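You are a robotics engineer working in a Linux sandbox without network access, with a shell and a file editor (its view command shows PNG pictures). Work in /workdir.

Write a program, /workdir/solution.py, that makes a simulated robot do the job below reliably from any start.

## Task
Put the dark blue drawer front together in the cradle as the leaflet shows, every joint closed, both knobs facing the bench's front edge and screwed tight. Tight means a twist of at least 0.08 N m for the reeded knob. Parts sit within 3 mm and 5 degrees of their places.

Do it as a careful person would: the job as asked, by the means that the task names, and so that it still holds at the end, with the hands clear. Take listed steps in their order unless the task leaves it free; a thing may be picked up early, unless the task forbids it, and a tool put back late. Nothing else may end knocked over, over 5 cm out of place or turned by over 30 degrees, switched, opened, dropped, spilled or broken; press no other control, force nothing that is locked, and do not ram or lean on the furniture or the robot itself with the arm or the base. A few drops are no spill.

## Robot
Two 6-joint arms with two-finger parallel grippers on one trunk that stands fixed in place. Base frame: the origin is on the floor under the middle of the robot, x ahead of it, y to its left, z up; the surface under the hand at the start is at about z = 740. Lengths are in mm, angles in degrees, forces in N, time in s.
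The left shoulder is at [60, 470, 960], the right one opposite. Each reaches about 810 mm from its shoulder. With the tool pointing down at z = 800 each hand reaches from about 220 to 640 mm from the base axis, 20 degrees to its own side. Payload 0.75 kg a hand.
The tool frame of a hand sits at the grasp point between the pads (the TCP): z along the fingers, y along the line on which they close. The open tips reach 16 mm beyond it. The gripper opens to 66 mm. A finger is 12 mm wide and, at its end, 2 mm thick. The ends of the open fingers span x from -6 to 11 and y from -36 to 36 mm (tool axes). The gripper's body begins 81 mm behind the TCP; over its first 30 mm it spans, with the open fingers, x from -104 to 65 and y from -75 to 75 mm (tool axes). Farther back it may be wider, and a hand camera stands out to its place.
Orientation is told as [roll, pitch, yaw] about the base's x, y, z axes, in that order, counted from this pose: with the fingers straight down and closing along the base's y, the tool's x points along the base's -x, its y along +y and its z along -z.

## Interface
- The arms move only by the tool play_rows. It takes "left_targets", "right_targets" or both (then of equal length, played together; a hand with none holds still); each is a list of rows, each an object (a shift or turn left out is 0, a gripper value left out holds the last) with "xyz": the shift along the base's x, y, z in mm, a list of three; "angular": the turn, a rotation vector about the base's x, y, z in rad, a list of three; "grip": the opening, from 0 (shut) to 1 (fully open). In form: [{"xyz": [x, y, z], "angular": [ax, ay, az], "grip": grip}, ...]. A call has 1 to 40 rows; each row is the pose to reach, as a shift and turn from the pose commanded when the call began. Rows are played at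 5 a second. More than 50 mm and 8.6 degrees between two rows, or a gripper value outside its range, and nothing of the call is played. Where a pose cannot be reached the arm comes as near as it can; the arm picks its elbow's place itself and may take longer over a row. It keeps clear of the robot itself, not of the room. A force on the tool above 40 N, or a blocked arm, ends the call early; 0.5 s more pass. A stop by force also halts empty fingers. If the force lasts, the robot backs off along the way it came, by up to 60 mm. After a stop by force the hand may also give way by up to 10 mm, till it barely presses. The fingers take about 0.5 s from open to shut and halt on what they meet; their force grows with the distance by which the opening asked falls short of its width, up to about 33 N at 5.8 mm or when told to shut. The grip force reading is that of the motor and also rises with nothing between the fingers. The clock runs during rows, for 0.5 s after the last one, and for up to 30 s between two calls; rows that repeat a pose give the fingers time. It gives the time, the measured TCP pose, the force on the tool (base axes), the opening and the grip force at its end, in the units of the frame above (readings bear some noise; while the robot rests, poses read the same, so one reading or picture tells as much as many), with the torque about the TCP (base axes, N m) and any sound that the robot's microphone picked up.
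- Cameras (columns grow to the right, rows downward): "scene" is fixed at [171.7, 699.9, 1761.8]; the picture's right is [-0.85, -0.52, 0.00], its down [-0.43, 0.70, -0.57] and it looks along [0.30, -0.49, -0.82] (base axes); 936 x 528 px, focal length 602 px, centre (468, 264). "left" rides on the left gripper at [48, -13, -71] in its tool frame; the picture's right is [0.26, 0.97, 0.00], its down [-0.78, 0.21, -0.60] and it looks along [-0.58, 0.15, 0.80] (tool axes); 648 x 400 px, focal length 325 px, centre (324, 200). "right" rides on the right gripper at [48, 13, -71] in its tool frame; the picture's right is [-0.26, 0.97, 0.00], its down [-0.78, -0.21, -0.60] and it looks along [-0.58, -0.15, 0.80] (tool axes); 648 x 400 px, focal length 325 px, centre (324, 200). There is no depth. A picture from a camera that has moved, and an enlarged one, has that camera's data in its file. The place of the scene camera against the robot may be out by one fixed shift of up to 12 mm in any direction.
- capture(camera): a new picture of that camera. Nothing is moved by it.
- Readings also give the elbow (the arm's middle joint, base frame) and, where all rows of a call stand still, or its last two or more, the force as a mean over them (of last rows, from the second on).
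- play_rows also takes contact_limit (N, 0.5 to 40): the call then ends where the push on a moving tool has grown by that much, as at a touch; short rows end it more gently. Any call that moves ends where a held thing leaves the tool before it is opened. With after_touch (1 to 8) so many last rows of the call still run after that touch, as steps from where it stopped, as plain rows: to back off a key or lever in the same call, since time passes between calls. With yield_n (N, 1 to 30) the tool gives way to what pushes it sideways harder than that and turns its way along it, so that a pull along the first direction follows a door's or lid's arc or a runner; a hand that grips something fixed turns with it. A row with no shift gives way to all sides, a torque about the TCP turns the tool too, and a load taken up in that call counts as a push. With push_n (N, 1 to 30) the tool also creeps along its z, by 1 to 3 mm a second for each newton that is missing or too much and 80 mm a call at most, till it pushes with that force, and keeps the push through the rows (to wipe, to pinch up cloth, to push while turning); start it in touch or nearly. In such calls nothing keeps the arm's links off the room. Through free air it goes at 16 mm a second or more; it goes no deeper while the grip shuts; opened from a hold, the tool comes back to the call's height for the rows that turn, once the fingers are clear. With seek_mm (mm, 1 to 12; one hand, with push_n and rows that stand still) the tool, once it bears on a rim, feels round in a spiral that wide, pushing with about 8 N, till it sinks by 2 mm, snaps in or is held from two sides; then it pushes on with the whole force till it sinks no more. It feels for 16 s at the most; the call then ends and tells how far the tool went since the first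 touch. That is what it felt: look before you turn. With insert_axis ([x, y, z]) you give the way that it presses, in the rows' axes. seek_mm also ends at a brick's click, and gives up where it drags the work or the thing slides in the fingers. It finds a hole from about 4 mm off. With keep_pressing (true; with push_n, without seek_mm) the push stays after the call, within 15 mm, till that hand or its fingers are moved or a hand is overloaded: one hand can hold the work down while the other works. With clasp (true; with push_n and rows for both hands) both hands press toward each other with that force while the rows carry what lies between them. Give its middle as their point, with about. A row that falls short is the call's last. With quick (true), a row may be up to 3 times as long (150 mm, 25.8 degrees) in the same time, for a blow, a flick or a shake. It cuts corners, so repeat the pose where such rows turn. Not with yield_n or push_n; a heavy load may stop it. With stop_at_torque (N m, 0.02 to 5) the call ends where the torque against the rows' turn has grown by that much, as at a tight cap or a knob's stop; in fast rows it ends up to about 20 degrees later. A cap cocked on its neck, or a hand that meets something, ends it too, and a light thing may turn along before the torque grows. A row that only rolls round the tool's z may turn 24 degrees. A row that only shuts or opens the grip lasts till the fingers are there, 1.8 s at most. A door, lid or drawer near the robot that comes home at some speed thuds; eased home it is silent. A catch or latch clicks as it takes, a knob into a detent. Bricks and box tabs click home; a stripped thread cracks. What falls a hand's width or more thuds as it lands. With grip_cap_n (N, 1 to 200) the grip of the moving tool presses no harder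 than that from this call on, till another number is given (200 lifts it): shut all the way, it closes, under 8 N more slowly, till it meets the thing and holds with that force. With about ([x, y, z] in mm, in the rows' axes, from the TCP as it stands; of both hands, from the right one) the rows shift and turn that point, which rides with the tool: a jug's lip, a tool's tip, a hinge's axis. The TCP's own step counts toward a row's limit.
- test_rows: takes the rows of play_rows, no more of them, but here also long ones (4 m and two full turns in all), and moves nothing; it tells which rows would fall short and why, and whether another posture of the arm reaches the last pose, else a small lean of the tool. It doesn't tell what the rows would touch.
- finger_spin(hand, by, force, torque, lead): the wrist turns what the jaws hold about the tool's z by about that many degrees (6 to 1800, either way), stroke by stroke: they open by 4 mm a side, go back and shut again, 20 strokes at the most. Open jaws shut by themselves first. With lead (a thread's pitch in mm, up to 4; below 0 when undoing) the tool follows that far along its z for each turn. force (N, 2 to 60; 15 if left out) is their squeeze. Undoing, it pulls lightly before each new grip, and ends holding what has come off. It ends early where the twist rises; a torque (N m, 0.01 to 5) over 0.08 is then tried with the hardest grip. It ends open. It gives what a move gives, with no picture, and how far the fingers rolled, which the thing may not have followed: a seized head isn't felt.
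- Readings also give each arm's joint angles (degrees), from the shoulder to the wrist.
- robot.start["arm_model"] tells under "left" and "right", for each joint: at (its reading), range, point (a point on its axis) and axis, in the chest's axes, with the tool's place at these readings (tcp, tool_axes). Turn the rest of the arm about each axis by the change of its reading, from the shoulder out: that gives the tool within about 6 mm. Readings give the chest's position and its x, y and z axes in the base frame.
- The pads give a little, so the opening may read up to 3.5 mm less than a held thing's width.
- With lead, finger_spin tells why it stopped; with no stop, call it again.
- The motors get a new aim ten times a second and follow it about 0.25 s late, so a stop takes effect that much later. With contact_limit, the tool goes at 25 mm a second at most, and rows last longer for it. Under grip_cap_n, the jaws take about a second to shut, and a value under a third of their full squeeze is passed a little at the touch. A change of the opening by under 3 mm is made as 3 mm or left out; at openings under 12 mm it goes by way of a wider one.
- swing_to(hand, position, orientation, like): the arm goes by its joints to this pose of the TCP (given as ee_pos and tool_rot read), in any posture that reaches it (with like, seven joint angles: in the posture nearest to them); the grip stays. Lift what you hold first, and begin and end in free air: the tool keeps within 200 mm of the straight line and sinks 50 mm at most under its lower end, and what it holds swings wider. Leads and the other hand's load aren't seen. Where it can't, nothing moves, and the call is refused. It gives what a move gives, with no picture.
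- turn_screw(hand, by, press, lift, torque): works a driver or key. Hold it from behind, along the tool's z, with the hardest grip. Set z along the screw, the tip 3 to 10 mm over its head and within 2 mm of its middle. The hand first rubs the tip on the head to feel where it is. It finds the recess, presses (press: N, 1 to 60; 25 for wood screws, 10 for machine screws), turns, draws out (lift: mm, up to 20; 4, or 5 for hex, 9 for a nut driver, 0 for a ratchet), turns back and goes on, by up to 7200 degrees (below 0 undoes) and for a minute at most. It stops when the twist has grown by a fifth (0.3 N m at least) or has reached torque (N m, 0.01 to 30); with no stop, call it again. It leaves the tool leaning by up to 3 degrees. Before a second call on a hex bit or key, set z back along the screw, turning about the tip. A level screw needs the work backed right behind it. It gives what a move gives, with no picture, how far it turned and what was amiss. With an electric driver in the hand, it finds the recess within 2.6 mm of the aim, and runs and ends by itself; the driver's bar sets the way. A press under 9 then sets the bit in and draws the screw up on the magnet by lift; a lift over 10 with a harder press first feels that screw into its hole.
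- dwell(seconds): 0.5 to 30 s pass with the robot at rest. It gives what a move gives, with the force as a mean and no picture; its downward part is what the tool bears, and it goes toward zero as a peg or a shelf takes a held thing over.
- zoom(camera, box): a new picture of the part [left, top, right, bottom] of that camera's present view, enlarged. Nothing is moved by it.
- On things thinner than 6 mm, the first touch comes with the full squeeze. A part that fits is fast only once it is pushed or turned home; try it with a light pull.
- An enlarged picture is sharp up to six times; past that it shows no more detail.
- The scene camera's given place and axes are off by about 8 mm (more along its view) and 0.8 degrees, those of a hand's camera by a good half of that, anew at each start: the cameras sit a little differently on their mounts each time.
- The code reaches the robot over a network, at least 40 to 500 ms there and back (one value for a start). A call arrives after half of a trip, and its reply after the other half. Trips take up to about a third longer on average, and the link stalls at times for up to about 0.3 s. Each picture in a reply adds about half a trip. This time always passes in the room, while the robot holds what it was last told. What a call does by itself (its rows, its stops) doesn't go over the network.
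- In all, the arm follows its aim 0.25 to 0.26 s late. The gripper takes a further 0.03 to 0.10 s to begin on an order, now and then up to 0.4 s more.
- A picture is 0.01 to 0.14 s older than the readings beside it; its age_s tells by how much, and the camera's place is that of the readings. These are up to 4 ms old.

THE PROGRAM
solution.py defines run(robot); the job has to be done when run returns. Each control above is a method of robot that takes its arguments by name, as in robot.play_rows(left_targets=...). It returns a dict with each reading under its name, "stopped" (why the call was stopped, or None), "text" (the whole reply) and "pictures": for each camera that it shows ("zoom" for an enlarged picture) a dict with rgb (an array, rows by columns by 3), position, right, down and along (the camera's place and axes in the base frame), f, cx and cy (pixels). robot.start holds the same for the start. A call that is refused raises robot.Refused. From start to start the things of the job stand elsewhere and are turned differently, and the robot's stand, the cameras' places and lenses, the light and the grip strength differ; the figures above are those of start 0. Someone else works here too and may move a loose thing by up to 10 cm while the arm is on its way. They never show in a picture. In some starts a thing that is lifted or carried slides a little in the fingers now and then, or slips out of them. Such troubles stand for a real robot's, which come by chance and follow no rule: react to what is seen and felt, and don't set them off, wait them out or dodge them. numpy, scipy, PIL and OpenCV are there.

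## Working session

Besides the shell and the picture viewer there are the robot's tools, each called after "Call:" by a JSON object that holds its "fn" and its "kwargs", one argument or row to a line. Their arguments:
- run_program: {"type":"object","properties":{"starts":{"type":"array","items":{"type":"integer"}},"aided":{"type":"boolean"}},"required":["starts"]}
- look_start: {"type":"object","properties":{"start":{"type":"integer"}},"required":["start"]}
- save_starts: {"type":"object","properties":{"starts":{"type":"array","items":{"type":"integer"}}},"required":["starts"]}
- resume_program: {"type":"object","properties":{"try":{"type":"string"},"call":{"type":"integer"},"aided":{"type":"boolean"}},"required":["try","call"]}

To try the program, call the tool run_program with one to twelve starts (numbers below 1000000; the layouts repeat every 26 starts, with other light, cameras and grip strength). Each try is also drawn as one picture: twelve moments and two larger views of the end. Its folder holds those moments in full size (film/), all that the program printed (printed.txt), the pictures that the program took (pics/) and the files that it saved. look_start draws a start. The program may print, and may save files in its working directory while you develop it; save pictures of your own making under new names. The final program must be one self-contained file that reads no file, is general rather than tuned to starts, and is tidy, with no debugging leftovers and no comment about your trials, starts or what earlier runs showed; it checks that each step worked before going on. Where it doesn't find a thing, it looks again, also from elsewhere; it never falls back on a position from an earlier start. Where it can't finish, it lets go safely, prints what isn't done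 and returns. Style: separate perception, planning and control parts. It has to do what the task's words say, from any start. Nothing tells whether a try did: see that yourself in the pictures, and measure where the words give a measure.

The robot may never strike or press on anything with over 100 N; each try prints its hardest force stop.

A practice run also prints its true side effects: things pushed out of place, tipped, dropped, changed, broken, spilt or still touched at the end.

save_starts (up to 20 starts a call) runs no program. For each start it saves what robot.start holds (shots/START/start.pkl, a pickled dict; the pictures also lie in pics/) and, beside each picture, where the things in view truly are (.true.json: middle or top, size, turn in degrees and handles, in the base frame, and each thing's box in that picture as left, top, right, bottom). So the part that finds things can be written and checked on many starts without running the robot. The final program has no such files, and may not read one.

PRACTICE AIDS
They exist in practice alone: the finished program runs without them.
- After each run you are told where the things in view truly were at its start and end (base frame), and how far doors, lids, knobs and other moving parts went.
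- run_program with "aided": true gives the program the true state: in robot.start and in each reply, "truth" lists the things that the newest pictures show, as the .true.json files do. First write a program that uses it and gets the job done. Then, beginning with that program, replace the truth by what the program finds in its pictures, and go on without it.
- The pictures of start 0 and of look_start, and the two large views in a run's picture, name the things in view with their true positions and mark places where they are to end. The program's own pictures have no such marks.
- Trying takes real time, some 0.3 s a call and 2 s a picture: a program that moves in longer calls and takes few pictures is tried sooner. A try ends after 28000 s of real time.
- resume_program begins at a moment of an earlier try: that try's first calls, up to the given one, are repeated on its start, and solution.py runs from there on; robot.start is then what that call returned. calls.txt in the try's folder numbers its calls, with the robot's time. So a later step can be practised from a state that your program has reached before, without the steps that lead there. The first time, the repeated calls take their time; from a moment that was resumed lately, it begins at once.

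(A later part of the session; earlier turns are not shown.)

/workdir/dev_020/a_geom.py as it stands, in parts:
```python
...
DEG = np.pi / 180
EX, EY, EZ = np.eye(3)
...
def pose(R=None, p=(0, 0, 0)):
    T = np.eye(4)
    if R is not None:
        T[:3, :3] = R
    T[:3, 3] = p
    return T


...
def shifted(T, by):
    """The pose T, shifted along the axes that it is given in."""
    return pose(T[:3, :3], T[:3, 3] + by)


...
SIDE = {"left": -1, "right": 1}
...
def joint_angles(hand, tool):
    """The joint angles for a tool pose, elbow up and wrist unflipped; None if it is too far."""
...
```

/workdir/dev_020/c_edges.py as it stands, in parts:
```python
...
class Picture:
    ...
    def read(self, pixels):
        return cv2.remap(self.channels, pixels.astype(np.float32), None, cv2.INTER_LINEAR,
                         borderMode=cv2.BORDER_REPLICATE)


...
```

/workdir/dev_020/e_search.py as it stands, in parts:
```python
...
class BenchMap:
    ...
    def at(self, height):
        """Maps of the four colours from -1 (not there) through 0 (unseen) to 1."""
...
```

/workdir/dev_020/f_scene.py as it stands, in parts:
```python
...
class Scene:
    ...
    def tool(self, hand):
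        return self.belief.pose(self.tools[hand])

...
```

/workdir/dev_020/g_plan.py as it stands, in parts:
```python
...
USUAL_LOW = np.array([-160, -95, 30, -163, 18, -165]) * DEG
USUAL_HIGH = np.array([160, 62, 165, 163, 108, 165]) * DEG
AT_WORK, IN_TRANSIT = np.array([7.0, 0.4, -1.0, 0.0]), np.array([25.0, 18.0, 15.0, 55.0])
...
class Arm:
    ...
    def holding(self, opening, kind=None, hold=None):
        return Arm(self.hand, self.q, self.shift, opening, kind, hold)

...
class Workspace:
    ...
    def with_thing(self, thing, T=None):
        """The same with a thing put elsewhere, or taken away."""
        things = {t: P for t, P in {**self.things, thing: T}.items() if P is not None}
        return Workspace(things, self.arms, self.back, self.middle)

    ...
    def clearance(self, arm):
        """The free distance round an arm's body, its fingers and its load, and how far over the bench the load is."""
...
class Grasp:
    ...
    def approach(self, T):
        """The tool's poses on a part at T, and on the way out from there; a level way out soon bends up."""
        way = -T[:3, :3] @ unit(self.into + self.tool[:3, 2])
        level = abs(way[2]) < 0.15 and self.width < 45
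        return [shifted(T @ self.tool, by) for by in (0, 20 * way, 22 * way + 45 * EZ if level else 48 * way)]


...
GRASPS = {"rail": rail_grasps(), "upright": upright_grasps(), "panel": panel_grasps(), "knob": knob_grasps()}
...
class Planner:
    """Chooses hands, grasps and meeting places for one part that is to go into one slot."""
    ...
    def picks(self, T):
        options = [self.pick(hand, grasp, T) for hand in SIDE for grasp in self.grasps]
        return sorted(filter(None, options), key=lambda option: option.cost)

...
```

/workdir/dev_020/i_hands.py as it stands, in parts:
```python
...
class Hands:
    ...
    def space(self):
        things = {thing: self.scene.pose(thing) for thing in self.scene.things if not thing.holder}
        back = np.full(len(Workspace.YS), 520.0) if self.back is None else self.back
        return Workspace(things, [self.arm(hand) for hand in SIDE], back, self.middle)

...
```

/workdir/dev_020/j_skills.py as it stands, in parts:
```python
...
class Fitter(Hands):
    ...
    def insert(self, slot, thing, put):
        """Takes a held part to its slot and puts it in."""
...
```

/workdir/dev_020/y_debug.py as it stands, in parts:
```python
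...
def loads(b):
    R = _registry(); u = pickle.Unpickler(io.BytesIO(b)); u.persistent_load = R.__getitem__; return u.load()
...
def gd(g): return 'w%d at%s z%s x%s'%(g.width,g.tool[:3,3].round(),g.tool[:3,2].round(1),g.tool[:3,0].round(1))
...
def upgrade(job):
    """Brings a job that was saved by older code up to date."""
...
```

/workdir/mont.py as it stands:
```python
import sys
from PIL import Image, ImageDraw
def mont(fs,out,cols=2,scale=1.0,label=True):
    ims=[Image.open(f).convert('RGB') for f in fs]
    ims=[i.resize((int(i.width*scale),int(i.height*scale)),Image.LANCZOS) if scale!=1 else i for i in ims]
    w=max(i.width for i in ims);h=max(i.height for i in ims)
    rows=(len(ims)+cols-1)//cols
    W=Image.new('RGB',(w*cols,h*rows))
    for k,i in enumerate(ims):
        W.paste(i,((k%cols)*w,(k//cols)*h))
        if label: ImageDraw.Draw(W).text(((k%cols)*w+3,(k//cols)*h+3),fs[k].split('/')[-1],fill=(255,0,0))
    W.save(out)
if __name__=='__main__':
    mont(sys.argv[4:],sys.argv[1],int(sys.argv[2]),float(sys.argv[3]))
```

View /tmp/a.png

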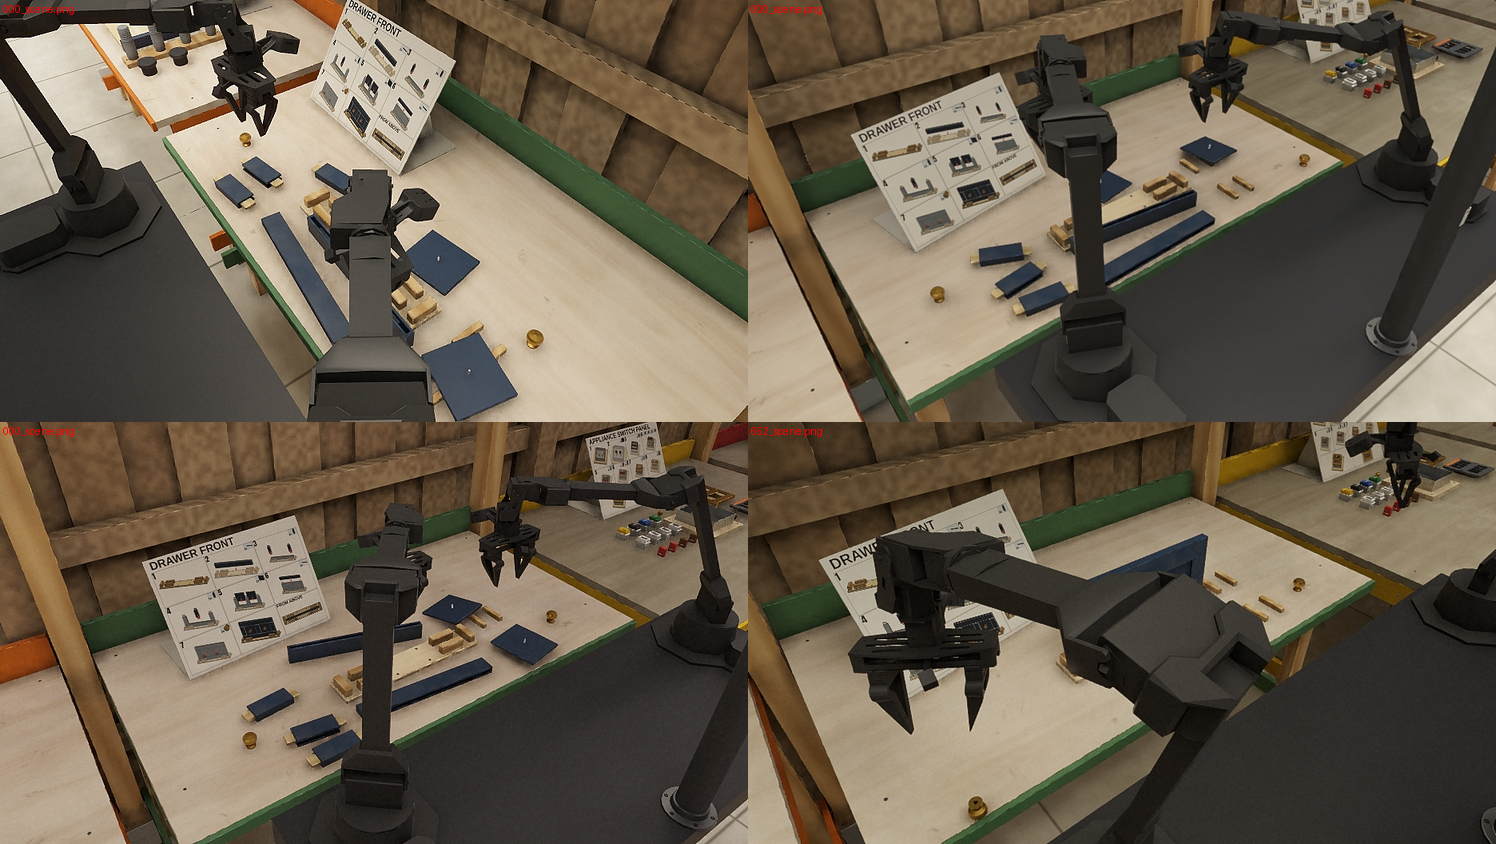

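```bash
cd /workdir; sed -n 186,266p dev/a_geom.py; cat > exp/p1.py <<'EOF'
# why can a part not be picked: p1.py run_start state thingname
import sys; sys.path.insert(0,'/workdir/exp')
from off import *
job=upgrade(loads(open(glob.glob(f'runs/{sys.argv[1]}/state{sys.argv[2]}*')[0],'rb').read()))
S=job.scene; t=[t for t in S.things if t.name==sys.argv[3]][0]; sp=job.space(); T=S.pose(t); P=Planner(sp,t)
print(T[:3,3],'shift',{h:S.belief.values[h][10:] for h in SIDE},'back',np.interp(T[1,3],sp.YS,sp.back))
print('picks',[(o.arm.hand,gd(o.grasp),round(o.cost,1)) for o in P.picks(T)][:4])
rows=[]
for h in SIDE:
    for g in GRASPS[t.family]:
        arm=P.arms[h].holding(g.opening); tools=g.approach(T)+[shifted(T@g.tool,45*EZ)]
        qs=[joint_angles(h,shifted(x,-arm.shift)) for x in tools]
        if qs[0] is None or (T@g.tool)[2,2]>0: continue
        out=max(np.max(np.maximum(USUAL_LOW-q,q-USUAL_HIGH)) if q is not None else 9 for q in qs)/DEG
        cl=P.space.with_thing(t,T).clearance(arm.at(qs[0]))
        rows.append((max(out,0)+np.maximum(AT_WORK-cl,0)[:2].sum(),h,gd(g),(qs[0]/DEG).round(),round(out),cl[:2].round(1)))
for r in sorted(rows,key=lambda r:r[0])[:6]: print(*r[1:])
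EOF
python3 exp/p1.py 020_start6 0074 "panel 12"; python3 exp/p1.py 020_start6 0025 "panel 12";  python3 exp/p1.py 020_start17 0035 "rail 52";  python3 exp/p1.py 020_start11 0072 "panel 63"; python3 exp/p1.py 020_start3 0326 "rail 37"
```

```text
# ======================================================================================

SIDE = {"left": -1, "right": 1}
UPPER_ARM, ELBOW_OFFSET, FOREARM, HAND_LENGTH = 305.85, 11.23 * DEG, 300.0, 199.7
JOINT_LOW = np.array([-175, -104, 2, -175, -105, -175]) * DEG
JOINT_HIGH = np.array([175, 70, 178, 175, 126, 175]) * DEG
TOOL_DOWN = np.diag([-1.0, 1.0, -1.0])
FULL_OPENING, HARDEST_GRIP = 66.0, 200


def other(hand):
    return "left" if hand == "right" else "right"


def shoulder(hand):
    return np.array([60.0, -470.0 * SIDE[hand], 960.0])


class Posture:
    """An arm at the joint angles q: its elbow, wrist, tool pose and joint axes."""

    def __init__(self, hand, q):
        s = SIDE[hand]
        heading = rot_z(s * q[0])
        upper = heading @ rot_y(q[1] + ELBOW_OFFSET)
        fore = heading @ rot_y(q[1] + q[2])
        rolled = fore @ rot_z(s * q[3])
        tool = rolled @ rot_y(q[4]) @ rot_z(s * q[5])
        self.hand, self.q, self.shoulder = hand, q, shoulder(hand)
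        self.elbow = self.shoulder + UPPER_ARM * upper[:, 2]
        self.wrist = self.elbow + FOREARM * fore[:, 2]
        self.tool = pose(tool, self.wrist + HAND_LENGTH * tool[:, 2])
        self.upper_frame, self.fore_frame = pose(upper, self.shoulder), pose(rolled, self.elbow)
        self.axes = np.array([s * EZ, heading[:, 1], heading[:, 1], s * fore[:, 2], rolled[:, 1], s * tool[:, 2]])
        self.pivots = np.array([self.shoulder, self.shoulder, self.elbow, self.wrist, self.wrist, self.wrist])

    def twists(self):
        return np.hstack([self.axes, cross(self.pivots, self.axes)]).T

    def weight_torques(self, load=0.0, load_at=(0, 0, 0)):
        """What the arm's weight and a load (kg, at a point in tool axes) ask of each joint, in N m."""
        masses = ((0.8, (self.shoulder + self.elbow) / 2, 2),
                  (0.75, 0.45 * self.elbow + 0.55 * self.wrist, 3),
                  (0.75, apply(self.tool, (-8, 0, -120)), 6),
                  (load, apply(self.tool, load_at), 6))
        torques = np.zeros(6)
        for mass, centre, joints in masses:
            torques[:joints] -= 9.81e-3 * mass * cross(self.axes, centre - self.pivots)[:joints, 2]
        return torques


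def joint_angles(hand, tool):
    """The joint angles for a tool pose, elbow up and wrist unflipped; None if it is too far."""
    s = SIDE[hand]
    w = tool[:3, 3] - HAND_LENGTH * tool[:3, 2] - shoulder(hand)
    d = np.sqrt(w @ w)
    if not 60 < d < UPPER_ARM + FOREARM - 0.01:
        return None
    heading = np.arctan2(w[1], w[0])
    lift = (np.arctan2(np.hypot(w[0], w[1]), w[2]) - ELBOW_OFFSET
            - np.arccos((UPPER_ARM ** 2 + d * d - FOREARM ** 2) / (2 * UPPER_ARM * d)))
    bend = np.arccos((d * d - UPPER_ARM ** 2 - FOREARM ** 2) / (2 * UPPER_ARM * FOREARM)) + ELBOW_OFFSET
    M = (rot_z(heading) @ rot_y(lift + bend)).T @ tool[:3, :3]
    return np.array([s * heading, lift, bend, s * np.arctan2(M[1, 2], M[0, 2]),
                     np.arccos(min(1.0, max(-1.0, M[2, 2]))), s * np.arctan2(M[2, 1], -M[2, 0])])


def tool_reading(reply, hand):
    roll, pitch, yaw = np.array(reply[hand + "_tool_rot"]) * DEG
    return pose(rot_z(yaw) @ rot_y(pitch) @ rot_x(roll) @ TOOL_DOWN, reply[hand + "_ee_pos"])


def camera_reading(picture):
    return pose(axes_from(picture["along"], picture["down"]), picture["position"])


def nominal_mount(hand):
    """Where the hand's camera should sit in tool axes."""
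    s = SIDE[hand]
    return pose(axes_from((-0.5761, -0.1529 * s, 0.803), (-0.7761, -0.206 * s, -0.596)), (47.8, 13.0 * s, -71.0))

[595.69  26.3  743.05] shift {'left': array([-0.83, -0.16, -0.19]), 'right': array([-0.07, -3.73,  5.2 ])} back 800.0
picks []
left w5 at[-23.   5.  -2.] z[ 0.8 -0.6  0.2] x[ 0.6  0.7 -0.3] [ 35.  64.  48.  28.  33. -42.] 2 [21.9  1. ]
left w5 at[-23.   3.  -3.] z[ 0.8 -0.5  0.5] x[ 0.6  0.5 -0.5] [40. 62. 53. -6. 25.  9.] 0 [3.5 1. ]
left w5 at[-18.  10.  -4.] z[ 0.8 -0.6  0.2] x[-0.6 -0.7  0.3] [ 35.  64.  51.  30.  32. 136.] 2 [-1.4  1. ]
left w5 at[-23.   2.  -2.] z[ 0.9 -0.3  0.3] x[ 0.5  0.6 -0.6] [40. 74. 24. -2. 55.  5.] 12 [15.3  1. ]
left w5 at[-20.   8.  -3.] z[ 0.9 -0.4  0.2] x[-0.5 -0.8  0.3] [ 36.  74.  24.  13.  56. 154.] 12 [12.4  1. ]
left w5 at[-18.  10.  -0.] z[ 0.8 -0.6  0. ] x[-0.6 -0.8  0. ] [ 31.  76.  25.  37.  57. 116.] 14 [22.3  1. ]
[596.02  26.19 742.81] shift {'left': array([-0.69, -0.14, -0.29]), 'right': array([-1.08, -2.34,  1.69])} back 800.0
picks []
left w5 at[-23.   3.  -3.] z[ 0.8 -0.5  0.5] x[ 0.6  0.5 -0.5] [40. 62. 53. -7. 25. 10.] 0 [18.4  1. ]
left w5 at[-18.  10.  -4.] z[ 0.8 -0.6  0.2] x[-0.6 -0.7  0.3] [ 35.  64.  51.  30.  31. 137.] 2 [10.7  1. ]
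left w5 at[-23.   5.  -2.] z[ 0.8 -0.6  0.2] x[ 0.6  0.7 -0.3] [ 35.  64.  49.  28.  33. -41.] 2 [26.5  1. ]
left w5 at[-18.   7.  -7.] z[ 0.8 -0.5  0.5] x[-0.6 -0.5  0.5] [  40.   61.   56.   -7.   24. -169.] 5 [11.2  1. ]
left w5 at[-23.   2.  -5.] z[ 0.8 -0.2  0.6] x[ 0.6  0.3 -0.7] [ 45.  67.  43. -32.  40.  52.] 5 [3.3 1. ]
left w5 at[-20.   6.  -6.] z[ 0.9 -0.3  0.3] x[-0.5 -0.6  0.6] [  40.   70.   32.   -2.   50. -174.] 9 [33.3  1. ]
[601.24 165.03 761.99] shift {'left': array([-1.69,  0.04,  2.16]), 'right': array([-1.45, -0.27,  7.25])} back 743.2459295170675
picks []
left w20 at[ 0. 32. 12.] z[ 0.  -0.3 -1. ] x[ 0.  -1.   0.3] [22. 71. 25. 15. 80. 93.] 9 [44.9  9. ]
left w20 at[ 0. 27. 14.] z[ 0.  -0.5 -0.9] x[ 0.   0.9 -0.5] [ 18.  72.  28.  31.  79. -95.] 10 [18.2  9. ]
left w20 at[ 0. 26. 14.] z[ 0.  -0.3 -1. ] x[ 0.   1.  -0.3] [ 22.  72.  24.  15.  81. -86.] 10 [38.6  9. ]
left w20 at[ 0. 33. 11.] z[ 0.  -0.5 -0.9] x[ 0.  -0.9  0.5] [17. 72. 28. 31. 79. 85.] 10 [12.4  9. ]
left w20 at[ 0. -1. 14.] z[ 0.  -0.5 -0.9] x[ 0.   0.9 -0.5] [ 20.  73.  26.  30.  79. -92.] 11 [18.2  9. ]
left w20 at[ 0.  5. 11.] z[ 0.  -0.5 -0.9] x[ 0.  -0.9  0.5] [20. 73. 26. 30. 78. 87.] 11 [12.4  9. ]
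[648.09  39.25 749.07] shift {'left': array([ 3.37, -0.5 ,  2.77]), 'right': array([-2.06, -1.37,  1.61])} back 794.8028851029085
picks []
left w5 at[-18.  -7.  -7.] z[0.8 0.5 0.5] x[-0.6  0.5  0.5] [  37.   70.   36.   -4.   35. -173.] 8 [14.1  1. ]
left w5 at[-23.  -3.  -3.] z[0.8 0.5 0.5] x[ 0.6 -0.5 -0.5] [37. 72. 31. -4. 38.  7.] 10 [31.3  1. ]
left w5 at[-18.  -4. -10.] z[0.8 0.2 0.6] x[-0.6  0.3  0.7] [ 32.  75.  26.  22.  44. 146.] 13 [30.1  1. ]
left w5 at[-23.  -2.  -5.] z[0.8 0.2 0.6] x[ 0.6 -0.3 -0.7] [ 32.  80.  16.  20.  49. -31.] 18 [36.4  1. ]
left w8 at[ -0.  -0. -48.] z[0.  0.8 0.6] x[ 0.  -0.6  0.8] [  36.   74.   67. -169.   51.  -97.] 12 [-67.2 -33.1]
left w8 at[ -0.  -5. -42.] z[0.  0.8 0.6] x[ 0.   0.6 -0.8] [  37.   74.   67. -167.   51.   83.] 12 [-67.1 -33. ]
[342.89  69.79 748.66] shift {'left': array([-2.53,  7.55, -3.24]), 'right': array([3.74, 8.67, 0.38])} back 678.2660597324493
picks []
left w45 at[-10.  28.   0.] z[ 0.9 -0.3  0. ] x[0.3 0.9 0. ] [ 62.  61.  50. -12.  86. 149.] -1 [41.2  0.4]
right w45 at[-8. 35.  0.] z[ 0.9 -0.3  0. ] x[-0.3 -0.9  0. ] [ 58.  47.  78.  13.  36. 144.] -15 [43.7  0.4]
right w45 at[-10.  28.   0.] z[ 0.9 -0.3  0. ] x[0.3 0.9 0. ] [ 59.  48.  76.  12.  38. -35.] -14 [41.2  0.4]
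right w45 at[-6. 37.  0.] z[ 0.8 -0.6  0. ] x[-0.6 -0.8  0. ] [ 56.  44.  91.  52.  19. 105.] -1 [9.4 0.4]
right w45 at[-10.  31.   0.] z[ 0.8 -0.6  0. ] x[0.6 0.8 0. ] [ 56.  44.  90.  49.  20. -72.] -2 [19.2  0.4]
left w45 at[-6. 19.  0.] z[0.8 0.6 0. ] x[-0.6  0.8  0. ] [ 47.  39. 101.  63.  28.  77.] -10 [9.4 0.4]
```

```bash
cd /workdir; p(){ echo "== $1"; awk -v a=$2 -v b=$3 '/^\[/{n=substr($1,2)+0; if(n>=a&&n<=b)print}' runs/020_start$1/log.txt | grep -v checkpoint | cut -c1-190; }; p 6 116 127; p 6 144 153; p 11 111 123; p 11 140 147; p 11 164 173; p 17 287 294; p 17 309 318; p 7 390 398; p 3 216 243; for s in 1 2 4 8; do echo "== $s"; grep -B4 SETBACK runs/020_start$s/log.txt | grep -v checkpoint | cut -c1-170; done
```

```text
== 6
[116 156] PICK upright 22 left w45 at[-10.   0.   1.] z[1.  0.  0.3] x[ 0.3  0.  -1. ] cost 2.4 q [  6.  38.  84.  17.  54. -81.] right stile
[118 166]     look upright 22 d1.1/0.2 93/100 55/55   ERR [ 2.3 -0.8 -1.6]
[120 168]     look upright 22 d0.5/0.2 69/74 67/67   ERR [ 2.1 -0.9 -1.5]
[125 173]     look upright 22 d0.0/0.0 67/82 3/70 3/63 4/66 7/77 10/70 8/77 8/84 10/89 LOST  ERR [ 0.2  0.2 40.4]
[125 173] SETBACK Lost("the upright isn't where it should be") ['fill', 'pick', 'find', 'expect']
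[126 175] PASS upright 22 w20 at[ 0. -6. 31.] z[ 0.   0.6 -0.8] x[0.  0.8 0.6] cost 0.7 [404.8 -70.7 893.6]
[127 177]   ! play_rows stopped in row 1 (left hand): the held thing left the tool; the commanded pose is now the measured one | stopped in row 1 (left hand): the held thing left the tool; t
[127 177] SETBACK Setback('the arm was stopped: stopped in row 1 (left hand): the held thing left the tool; the commanded pose i ['deliver', 'pass_on', 'travel', 'park', 'follow']
== 6
[144 209] PICK upright 65 left w45 at[-8.  0. -6.] z[1.  0.  0.3] x[-0.3  0.   1. ] cost 2.4 q [ 5. 41. 79. 17. 59. 89.] right stile
[146 217]     look upright 65 d0.4/0.1 75/88 70/70   ERR [ 1.2 -0.7 -1.2]
[148 218]     look upright 65 d0.1/0.1 68/78 82/82   ERR [ 1.2 -0.6 -1.2]
[153 225]     look upright 65 d1.0/0.3 67/81 77/79   ERR [ 1.3 -0.5 -1.6]
[153 225]   held w45 at[-10.  -0.  -5.] z[1.  0.  0.3] x[-0.3 -0.   1. ] width 44.4
[153 225] PASS upright 65 w20 at[ 0. -6. 31.] z[ 0.   0.6 -0.8] x[0.  0.8 0.6] cost 0.7 [386.2   1.  880.6]
== 11
[111 160] PICK upright 24 left w45 at[-8.  0. -4.] z[1. 0. 0.] x[0. 0. 1.] cost 2.0 q [ 5. 31. 96. -0. 52. 72.] right stile
[114 174]     look upright 24 d1.9/0.2 72/73 66/66   ERR [-3.9  0.3 -0.3]
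[116 175]     look upright 24 d0.3/0.2 49/49 76/76   ERR [-4.1  0.4 -0.3]
[121 181]     look upright 24 d0.0/0.0 48/52 15/78 16/79 5/53 16/89 12/59 16/85 13/59 14/81 LOST  ERR [-9.5  2.7 43.1]
[121 181] SETBACK Lost("the upright isn't where it should be") ['fill', 'pick', 'find', 'expect']
[122 182] PASS upright 24 w20 at[ -0.   2. -36.] z[0.  0.3 0.9] x[ 0.  -0.9  0.3] cost 0.4 [451.4  37.6 868.9]
[123 184]   ! play_rows stopped in row 1 (left hand): the held thing left the tool; the commanded pose is now the measured one | stopped in row 1 (left hand): the held thing left the tool; t
[123 184] SETBACK Setback('the arm was stopped: stopped in row 1 (left hand): the held thing left the tool; the commanded pose i ['deliver', 'pass_on', 'travel', 'park', 'follow']
== 11
[140 213] PICK upright 71 left w45 at[-8.  0. -4.] z[1. 0. 0.] x[0. 0. 1.] cost 2.0 q [ 5. 32. 94.  0. 54. 68.] right stile
[142 222]     look upright 71 d0.6/0.1 46/47 66/66   ERR [-4.2  0.9 -0.7]
[144 223]     look upright 71 d0.5/0.1 42/44 75/75   ERR [-4.5  1.1 -0.7]
[147 229]   ! play_rows stopped in row 6 (left hand): the held thing left the tool; the commanded pose is now the measured one | stopped in row 6 (left hand): the held thing left the tool; t
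[147 229] SETBACK Lost("the upright isn't where it should be") ['fill', 'pick', 'glide', 'follow']
== 11
[164 255] PICK upright 79 left w45 at[-8.  0. -6.] z[1.  0.  0.3] x[-0.3  0.   1. ] cost 2.1 q [-1. 35. 90. 16. 61. 61.] right stile
[166 260]     look upright 79 d2.4/0.4 63/66 72/74   ERR [-4.8  0.6  0.1]
[168 262]     look upright 79 d0.5/0.1 34/36 85/85   ERR [-5.2  0.5  0. ]
[173 267]     look upright 79 d0.8/0.2 58/59 79/79   ERR [-5.   1.2  0.3]
[173 267]   held w45 at[-9. -0. -7.] z[1.  0.  0.2] x[-0.2 -0.   1. ] width 44.1
[173 267] PASS upright 79 w20 at[ 0.  2. 36.] z[ 0.   0.3 -0.9] x[ 0.  -0.9 -0.3] cost 0.4 [336.6  28.  865.3]
== 17
[287 510] PICK panel 13 right w5 at[-23.  -0.  -2.] z[0.9 0.  0.5] x[ 0.5  0.  -0.9] cost 2.6 q [32. 49. 60. -8. 52. 23.] left panel
[289 518]     look panel 13 d0.3/0.2 0/0 53/54   ERR [-3.8 -0.9  0.3]
[291 521]     look panel 13 d0.4/0.2 0/0 57/58   ERR [-4.1 -1.2  0.2]
[294 527]   ! play_rows stopped in row 5 (right hand): the held thing left the tool; the commanded pose is now the measured one | stopped in row 5 (right hand): the held thing left the tool;
[294 527] SETBACK Lost("the panel isn't where it should be") ['fill', 'pick', 'glide', 'follow']
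== 17
[309 560] PICK panel 84 right w5 at[-23.  -0.  -2.] z[0.9 0.  0.5] x[ 0.5  0.  -0.9] cost 2.6 q [32. 49. 60. -8. 52. 24.] left panel
[311 565]     look panel 84 d1.5/0.3 0/0 55/56   ERR [-4.8 -2.1  0.1]
[313 568]     look panel 84 d0.1/0.2 0/0 59/59   ERR [-4.9 -2.1  0.2]
[318 575]     look panel 84 d1.4/1.7 0/0 37/38   ERR [-4.4 -2.4  0. ]
[318 575]   held w5 at[-23.  -0.  -3.] z[0.9 0.  0.5] x[ 0.5 -0.  -0.9] width 3.4
[318 575] PASS panel 84 w8 at[ 0.  5. 47.] z[ 0.  -0.3 -0.9] x[ 0.  -0.9  0.3] cost 0.5 [410.5  25.6 926. ]
== 7
[390 609] PICK knob 46 left w30 at[-30.  -2.  -1.] z[0.9 0.3 0.2] x[ 0.3 -0.8 -0.5] cost 0.5 q [ -0.  18. 120. -24.  51. 123.] left knob
[393 623]     look knob 46 d0.5/0.1 0/0 55/56   ERR [-2.3 -1.7  0.2]
[395 625]     look knob 46 d0.6/0.2 0/0 61/63   ERR [-2.7 -2.1  0.4]
[398 631]   ! play_rows stopped in row 6 (left hand): the held thing left the tool; the commanded pose is now the measured one | stopped in row 6 (left hand): the held thing left the tool; t
[398 631] SETBACK Lost("the knob isn't where it should be") ['fill', 'pick', 'glide', 'follow']
== 3
[216 311] PICK panel 17 right w5 at[-23.  -2.  -2.] z[0.9 0.3 0.3] x[ 0.5 -0.6 -0.6] cost 3.1 q [ 38.  49.  61. -17.  52.  33.] left panel
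[218 318]     look panel 17 d0.4/0.2 0/0 59/60   ERR [ 1.3 -1.3 -0.5]
[220 320]     look panel 17 d0.6/0.3 0/0 61/62   ERR [ 0.7 -1.2 -0.4]
[226 327]     look panel 17 d0.2/0.2 0/0 51/51   ERR [ 0.1 -1.8 -0.9]
[226 327]   held w5 at[-23.  -2.  -2.] z[0.9 0.3 0.3] x[ 0.5 -0.6 -0.6] width 3.8
[226 327] PASS panel 17 w8 at[ 0.  5. 47.] z[ 0.  -0.3 -0.9] x[ 0.  -0.9  0.3] cost 0.5 [350.7  57.3 905.3]
[229 340]     look panel 17 d0.2/0.2 12/13 22/22   ERR [-1.1 -1.3 -0.7]
[232 348]     look panel 17 d0.6/0.2 36/44 25/28 25/28   ERR [-2.2 -2.8 -0.1]
[235 350]     look panel 17 d4.6/22.8 39/46 0/33 15/50 27/34 7/34 2/35 6/36 27/33 3/30 7/42 11/37 4/15 12/40 1/49 3/36   ERR [-3.3 -3.1 -0.2]
[242 362] SETBACK Lost("the panel isn't where it should be") ['fill', 'deliver', 'pass_on', 'close_on']
[242 362] LAY panel 17 [ 539.3 -324.2  744. ] cost 8.3
[243 374]   ! play_rows stopped in row 27 (right hand): the held thing left the tool; the commanded pose is now the measured one | stopped in row 27 (right hand): the held thing left the too
[243 374] SETBACK Lost("the panel isn't where it should be") ['deliver', 'move_aside', 'lay_down', 'travel', 'follow']
== 1
[377 484]     lift 0.5..1.0 aside 0.5 [ 0.3 -0.4  0.8] rot [-0.1 -0.1  0. ] lean -0.1 F 
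[378 486] PICK knob 40 left w30 at[-30.   3.  -0.] z[ 0.9 -0.3  0. ] x[ 0.3  0.9 -0. ] cost 0.3 q [ -23.   18.  120.   24.   52. -130.] left knob
[380 496]     look knob 40 d0.0/0.0 46/55 0/46 0/46 0/49 0/49 0/46 0/49 0/51 0/52 LOST  ERR [-71.1  48.1  -0.5]
[380 496] SETBACK Lost("the knob isn't where it should be") ['fill', 'pick', 'close_on', 'find', 'expect']
--
[706 1013]   twist [(0, 156)] 200 0.20 28.5 [444.8, 9.0, 850.9]
[707 1014]   twist [(0, 155)] 200 0.22 28.5 [444.8, 8.9, 851.1]
[708 1015]   twist [(0, 154)] 200 0.18 28.5 [444.8, 8.8, 851.2]
[708 1015] TIGHT True
[712 1020] SETBACK Setback("the right arm can't reach") ['tighten', 'release', 'open_and_leave', 'glide', 'line']
== 2
[17 31]     look upright 25 d9.4/1.5 26/88 62/81 71/77   ERR [-4.  -3.9 -0.8]
[19 39]     look rail 7 d1.5/0.2 106/108 75/75   ERR [3.  0.2 0.4]
[21 44]     look rail 7 d1.0/0.3 147/152 98/98   ERR [ 3.2 -0.7  0.3]
[23 49]     look rail 7 d0.2/0.1 95/95 79/79   ERR [ 3.3 -0.8  0.4]
[23 49] SETBACK Setback("the groove of the rail can't be made out") ['take_stock', 'identify']
--
[107 176]     look upright 47 d1.2/0.1 31/31 74/75   ERR [-0.3  0.8 -0.1]
[109 178]     look upright 47 d0.3/0.1 12/12 89/90   ERR [-0.4  0.5 -0.1]
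[116 184]   ! play_rows stopped in row 1 (left hand): the force on the tool passed its limit at 43 N (the readings are from after the stop); the commanded pose is now the
[118 186]     look upright 47 d0.0/0.0 24/26 0/91 38/76 39/77 36/86 29/75 35/83 7/72 9/70 LOST  ERR [-0.5  2.9 43. ]
[118 186] SETBACK Lost("the upright isn't where it should be") ['fill', 'pick', 'find', 'expect']
[119 187] INSERT left stile left cost 0.0 q [ 55.  26. 109. -93.  47. 128.]
[121 194]     look upright 47 d0.0/0.0 0/0 10/76 18/78 9/69 11/80 10/56 11/73 14/64 10/61 LOST  ERR [ -3.3 158.2 127.7]
[121 194] SETBACK Lost("the upright isn't where it should be") ['deliver', 'insert', 'find', 'expect']
[122 196] INSERT left stile left cost 0.0 q [ 55.  26. 109. -93.  47. 128.]
[124 197]     look upright 47 d0.0/0.0 0/0 12/73 15/72 10/73 15/79 8/56 9/87 14/64 11/59 LOST  ERR [ -0.5 156.3 128.3]
[124 197] SETBACK Lost("the upright isn't where it should be") ['deliver', 'insert', 'find', 'expect']
--
[125 199] LAY upright 47 [527.2 312.1 750. ] cost 0.7
[127 206]     look upright 47 d0.0/0.0 69/70 5/94 6/88 6/88 3/82 4/62 6/91 5/59 3/71 LOST  ERR [-35.9 -19.1  46.2]
[129 208]     look upright 47 d0.0/0.0 33/33 3/96 7/96 6/94 2/88 1/76 4/80 4/71 7/65 LOST  ERR [-33.2 -20.3  19.9]
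[134 215]     look upright 47 d0.0/0.0 80/82 5/82 7/84 5/77 7/80 6/42 9/83 8/80 3/80 LOST  ERR [-32.2 -20.3  19.2]
[134 215] SETBACK Lost("the upright isn't where it should be") ['deliver', 'move_aside', 'lay_down', 'find', 'expect']
== 4
[302 405]     look rail 7 d0.1/0.3 36/39 75/75   ERR [-0.5  0.2  0.1]
[302 405]   held w45 at[-10. -33.   0.] z[ 0.9  0.3 -0. ] x[-0.3  0.9 -0. ] width 44.4
[302 405] PASS rail 7 w20 at[  0.   4. -12.] z[ 0.  -0.3  1. ] x[ 0.  -1.  -0.3] cost 0.2 [338.1 -91.8 884. ]
[304 423]   ! play_rows stopped in row 37 (left hand): the held thing left the tool; the commanded pose is now the measured one | stopped in row 37 (left hand): the held 
[304 423] SETBACK Lost("the rail isn't where it should be") ['fill', 'deliver', 'pass_on', 'travel', 'follow']
== 8
[328 376] PICK panel 64 right w5 at[-23.   2.  -2.] z[ 0.9 -0.3  0.3] x[ 0.5  0.6 -0.6] cost 0.6 q [ 17.  44.  76. -31.  49.  73.] left panel
[331 387]     look panel 64 d1.3/0.3 0/0 71/73   ERR [-0.5 -2.2 -0.8]
[333 388]     look panel 64 d0.4/0.1 0/0 84/84   ERR [-0.8 -1.9 -0.8]
[338 395]   ! play_rows stopped in row 6 (right hand): the held thing left the tool; the commanded pose is now the measured one | stopped in row 6 (right hand): the held 
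[338 395] SETBACK Lost("the panel isn't where it should be") ['fill', 'pick', 'glide', 'follow']
```

```bash
cd /workdir; c(){ echo "== $1"; awk -v a=$2 -v b=$3 '$1+0>=a && $1+0<=b' runs/020_start$1/calls.txt | cut -c1-220; }; c 6 119 128; c 2 108 119; c 11 115 124;  ls runs/020_start6 | grep -v "look\|state"; python3 mont.py /tmp/a.png 3 0.8 runs/020_start6/look0120.jpg runs/020_start6/look0125.jpg runs/020_start11/look0116.jpg runs/020_start11/look0121.jpg runs/020_start2/look0109.jpg runs/020_start2/look0118.jpg
```

```text
== 6
119 167.6 s play_rows
120 167.8 s capture
121 169.3 s play_rows
122 170.2 s play_rows
123 171.5 s play_rows
124 173.3 s play_rows
125 173.5 s capture
126 175.2 s dwell
127 177.0 s play_rows
128 181.1 s play_rows
== 2
108 177.6 s play_rows
109 177.7 s capture
110 179.0 s play_rows
111 179.8 s play_rows
112 180.6 s play_rows
113 181.4 s play_rows
114 182.1 s play_rows
115 183.0 s play_rows
116 184.0 s play_rows
117 185.7 s play_rows
118 185.8 s capture
119 187.3 s dwell
== 11
115 175.3 s play_rows
116 175.4 s capture
117 176.7 s play_rows
118 177.4 s play_rows
119 179.2 s play_rows
120 180.9 s play_rows
121 181.0 s capture
122 182.5 s dwell
123 184.2 s play_rows
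124 188.0 s play_rows
calls.txt
film
film.png
log.txt
pics
printed.txt
solution.py
survey0011.pkl
survey0141.pkl
survey0310.pkl
```

View /tmp/a.png

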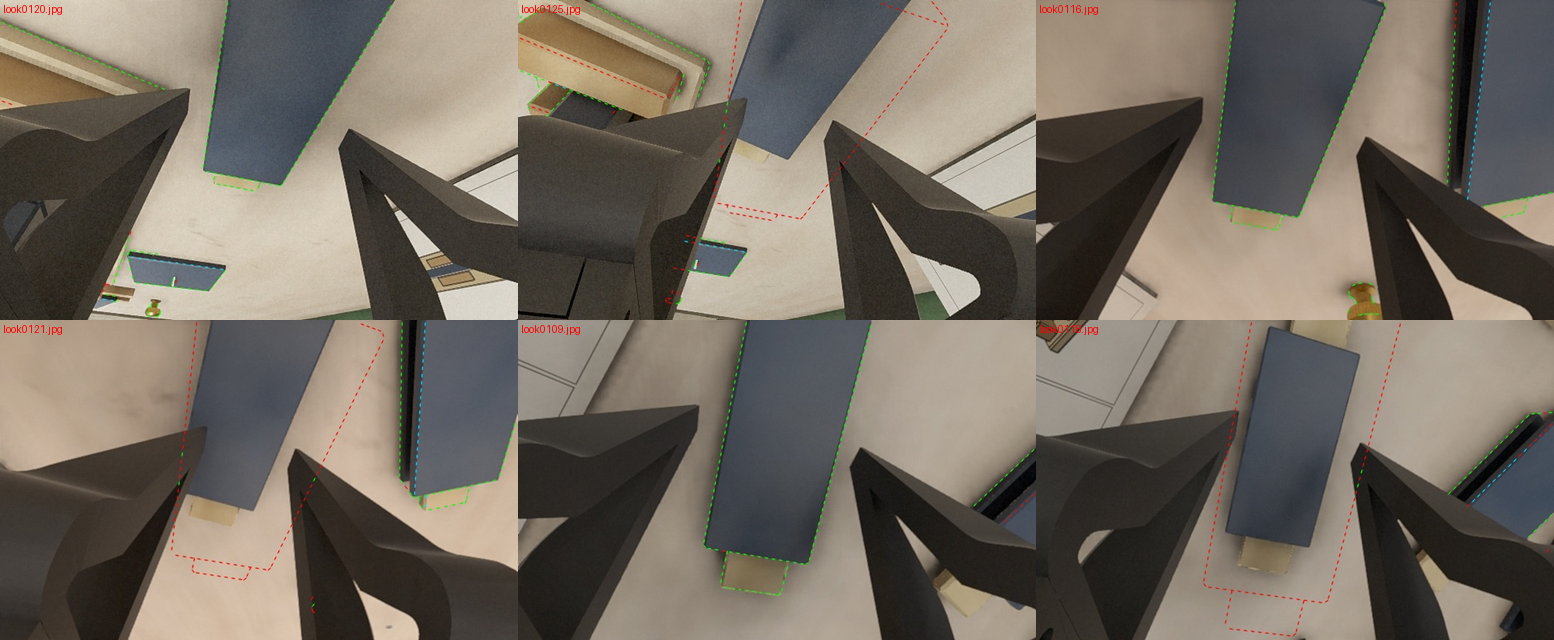

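```bash
cd /workdir; p(){ echo "== $1"; awk -v a=$2 -v b=$3 '/^\[/{n=substr($1,2)+0; if(n>=a&&n<=b)print}' runs/020_start$1/log.txt | grep -v checkpoint | cut -c1-${W:-190}; }; W=420 p 2 104 116; p 2 11 24; p 6 11 24; cat > /tmp/x.py <<'EOF'
import sys; sys.path.insert(0,'/workdir/exp')
from off import *
for n in ('0107','0109','0118'):
    S,V,X=loads(open(f'runs/020_start2/look{n}.pkl','rb').read())
    print(S.tool('left')[:3,3],S.tool('left')[:3,2],S.tools['left'].q/DEG,S.pose(X[0])[:3,3],S.opening)
EOF
python3 /tmp/x.py
```

```text
== 2
[104 165]     look rail 12 d0.8/0.6 194/216 45/46   ERR [ 8.3  0.4 -0.1]
[104 165]     lift -0.7..-0.5 aside 0.9 [ 0.5  0.1 -0.6] rot [-0.  -0.6  0. ] lean 0.0 F 
[105 166] PICK upright 47 left w45 at[-7.  0. -8.] z[0.9 0.  0.5] x[-0.5  0.   0.9] cost 0.3 q [ 4. 38. 90. 36. 46. 89.] left stile
[107 176]     look upright 47 d1.2/0.1 31/31 74/75   ERR [-0.3  0.8 -0.1]
[109 178]     look upright 47 d0.3/0.1 12/12 89/90   ERR [-0.4  0.5 -0.1]
[116 184]   ! play_rows stopped in row 1 (left hand): the force on the tool passed its limit at 43 N (the readings are from after the stop); the commanded pose is now the measured one | stops so far: 1, the hardest at 43 N stopped in row 1 (left hand): the force on the tool passed its limit at 43 N (the readings are from after the stop); the commanded pose is now the measured one
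== 2
[11 11] survey tied 8 of 8 ra7[320 -32 750] ra12[385  -6 763] pa17[529  -2 754] mu25[426 294 750] cr33[476  -8 740] pa39[ 380 -375  753] mu41[339 316 750] mu47[560 338 750] kn51[423 437 740]
[13 21]     look upright 41 d2.4/0.2 93/100 53/65 53/65   ERR [3.7 1.4 0.2]
[15 24]     look rail 7 d1.1/0.6 131/136 109/109   ERR [ 4.4  0.1 -0.3]
[17 31]     look upright 25 d9.4/1.5 26/88 62/81 71/77   ERR [-4.  -3.9 -0.8]
[19 39]     look rail 7 d1.5/0.2 106/108 75/75   ERR [3.  0.2 0.4]
[21 44]     look rail 7 d1.0/0.3 147/152 98/98   ERR [ 3.2 -0.7  0.3]
[23 49]     look rail 7 d0.2/0.1 95/95 79/79   ERR [ 3.3 -0.8  0.4]
[23 49] SETBACK Setback("the groove of the rail can't be made out") ['take_stock', 'identify']
== 6
[11 10] survey tied 8 of 8 ra7[348 165 750] ra9[425  87 762] pa12[595  28 743] mu22[559 365 749] cr32[482 136 740] kn36[449 629 739] pa42[ 462 -202  759] mu45[426 494 750] mu50[341 473 751] 
[13 21]     look rail 7 d1.5/0.7 147/160 95/95   ERR [ 9.4 -4.5  0.3]
[15 25]     look upright 50 d0.4/0.4 68/72 43/52 44/49   ERR [11.  -4.8  0.3]
[17 33]     look rail 7 d0.4/0.1 80/96 76/76   ERR [ 9.3 -4.8  0.8]
[19 38]     look rail 7 d0.5/0.3 130/140 89/89   ERR [ 9.1 -5.1  0.4]
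[21 44]     look rail 7 d0.2/0.2 84/86 81/81   ERR [ 9.2 -5.1  0.6]
[21 44] SETBACK Setback("the groove of the rail can't be made out") ['take_stock', 'identify']
[24 54]     look rail 7 d0.6/0.3 92/92 76/76   ERR [ 9.1 -5.3 -0. ]
[558.73 356.64 803.01] [ 0.14 -0.43 -0.89] [ 4.09 37.31 90.77 33.57 46.69 89.94] [565.92 336.81 749.51] {'left': 62.8, 'right': 38.3}
[562.36 347.82 776.93] [ 0.15 -0.43 -0.89] [ 5.38 40.84 90.51 35.73 43.13 88.25] [565.07 335.98 749.79] {'left': 62.8, 'right': 38.3}
[560.02 341.01 802.72] [ 0.13 -0.43 -0.89] [ 6.03 38.   89.93 33.78 46.77 91.78] [561.69 335.57 792.1 ] {'left': 47.3, 'right': 38.3}
```

```bash
cd /workdir; cat > /tmp/x.py <<'EOF'
import sys; sys.path.insert(0,'/workdir/exp')
from off import *
for d in sorted(glob.glob('runs/020_start*')):
    fs=sorted(glob.glob(d+'/state*')); job=loads(open(fs[1 if d[-2:] in('t2','t6','17') else 0],'rb').read())
    print(d[-7:],' | '.join(t.kind.name[:2]+' '+' '.join('%d:%s'%(s,','.join('%.2f'%x for x in v)) for s,v in t.grooves.items()) for t in job.scene.things if t.family in('rail','upright')))
EOF
python3 /tmp/x.py;  python3 mont.py /tmp/a.png 4 0.6 runs/020_start2/look00{15,19,21,23}.jpg runs/020_start6/look00{13,17,19,21}.jpg
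```

```text
_start0 ra 1:0.32,0.37,0.36 | ra 1:1.00 | mu -1:0.09 | st -1:1.00 | st -1:1.00
_start1 ra 1:1.00 | ra 1:0.45,0.41,0.36 | st -1:0.92 | st -1:0.91 | mu -1:0.07
start11 ra 1:0.90 | mu -1:0.17,0.06 | st 1:0.89 | ra 1:0.31,0.28 | st -1:0.07 1:1.00
start12 ra 1:0.99 | ra 1:0.29,0.24,0.29,0.23 | mu -1:0.05 | st 1:1.00 | st -1:0.99
start17 ra -1:0.14 | ra 1:0.20 | mu 1:0.43 | st -1:1.00 | st -1:0.89
_start2 ra 1:1.00 | ra 1:0.43,0.24,0.44,0.26 | mu 1:0.32 -1:0.10 | st 1:0.45 | st -1:1.01
_start3 st -1:0.11 1:0.93 | ra -1:0.08 | ra 1:0.28 | mu -1:0.12,0.10 | st 1:0.86
_start4 ra -1:0.09 | ra 1:0.21 | mu -1:0.08 1:0.37 | st 1:0.08 | st 1:0.99
_start5 mu 1:0.09 | st -1:1.01 | ra -1:0.20 | ra 1:0.31,0.30,0.31,0.31 | st 1:1.01
_start6 ra -1:0.10 | ra 1:0.28,0.26,0.34 | st -1:1.01 | mu -1:0.09 | st -1:1.00
_start7 st -1:1.00 | ra -1:0.40 | ra 1:0.32,0.37 | mu 1:0.22 | st 1:1.00
_start8 st -1:0.78 | st -1:0.05 | ra 1:0.35,0.25,0.33 | ra -1:0.11 | mu 1:0.09 -1:0.23
```

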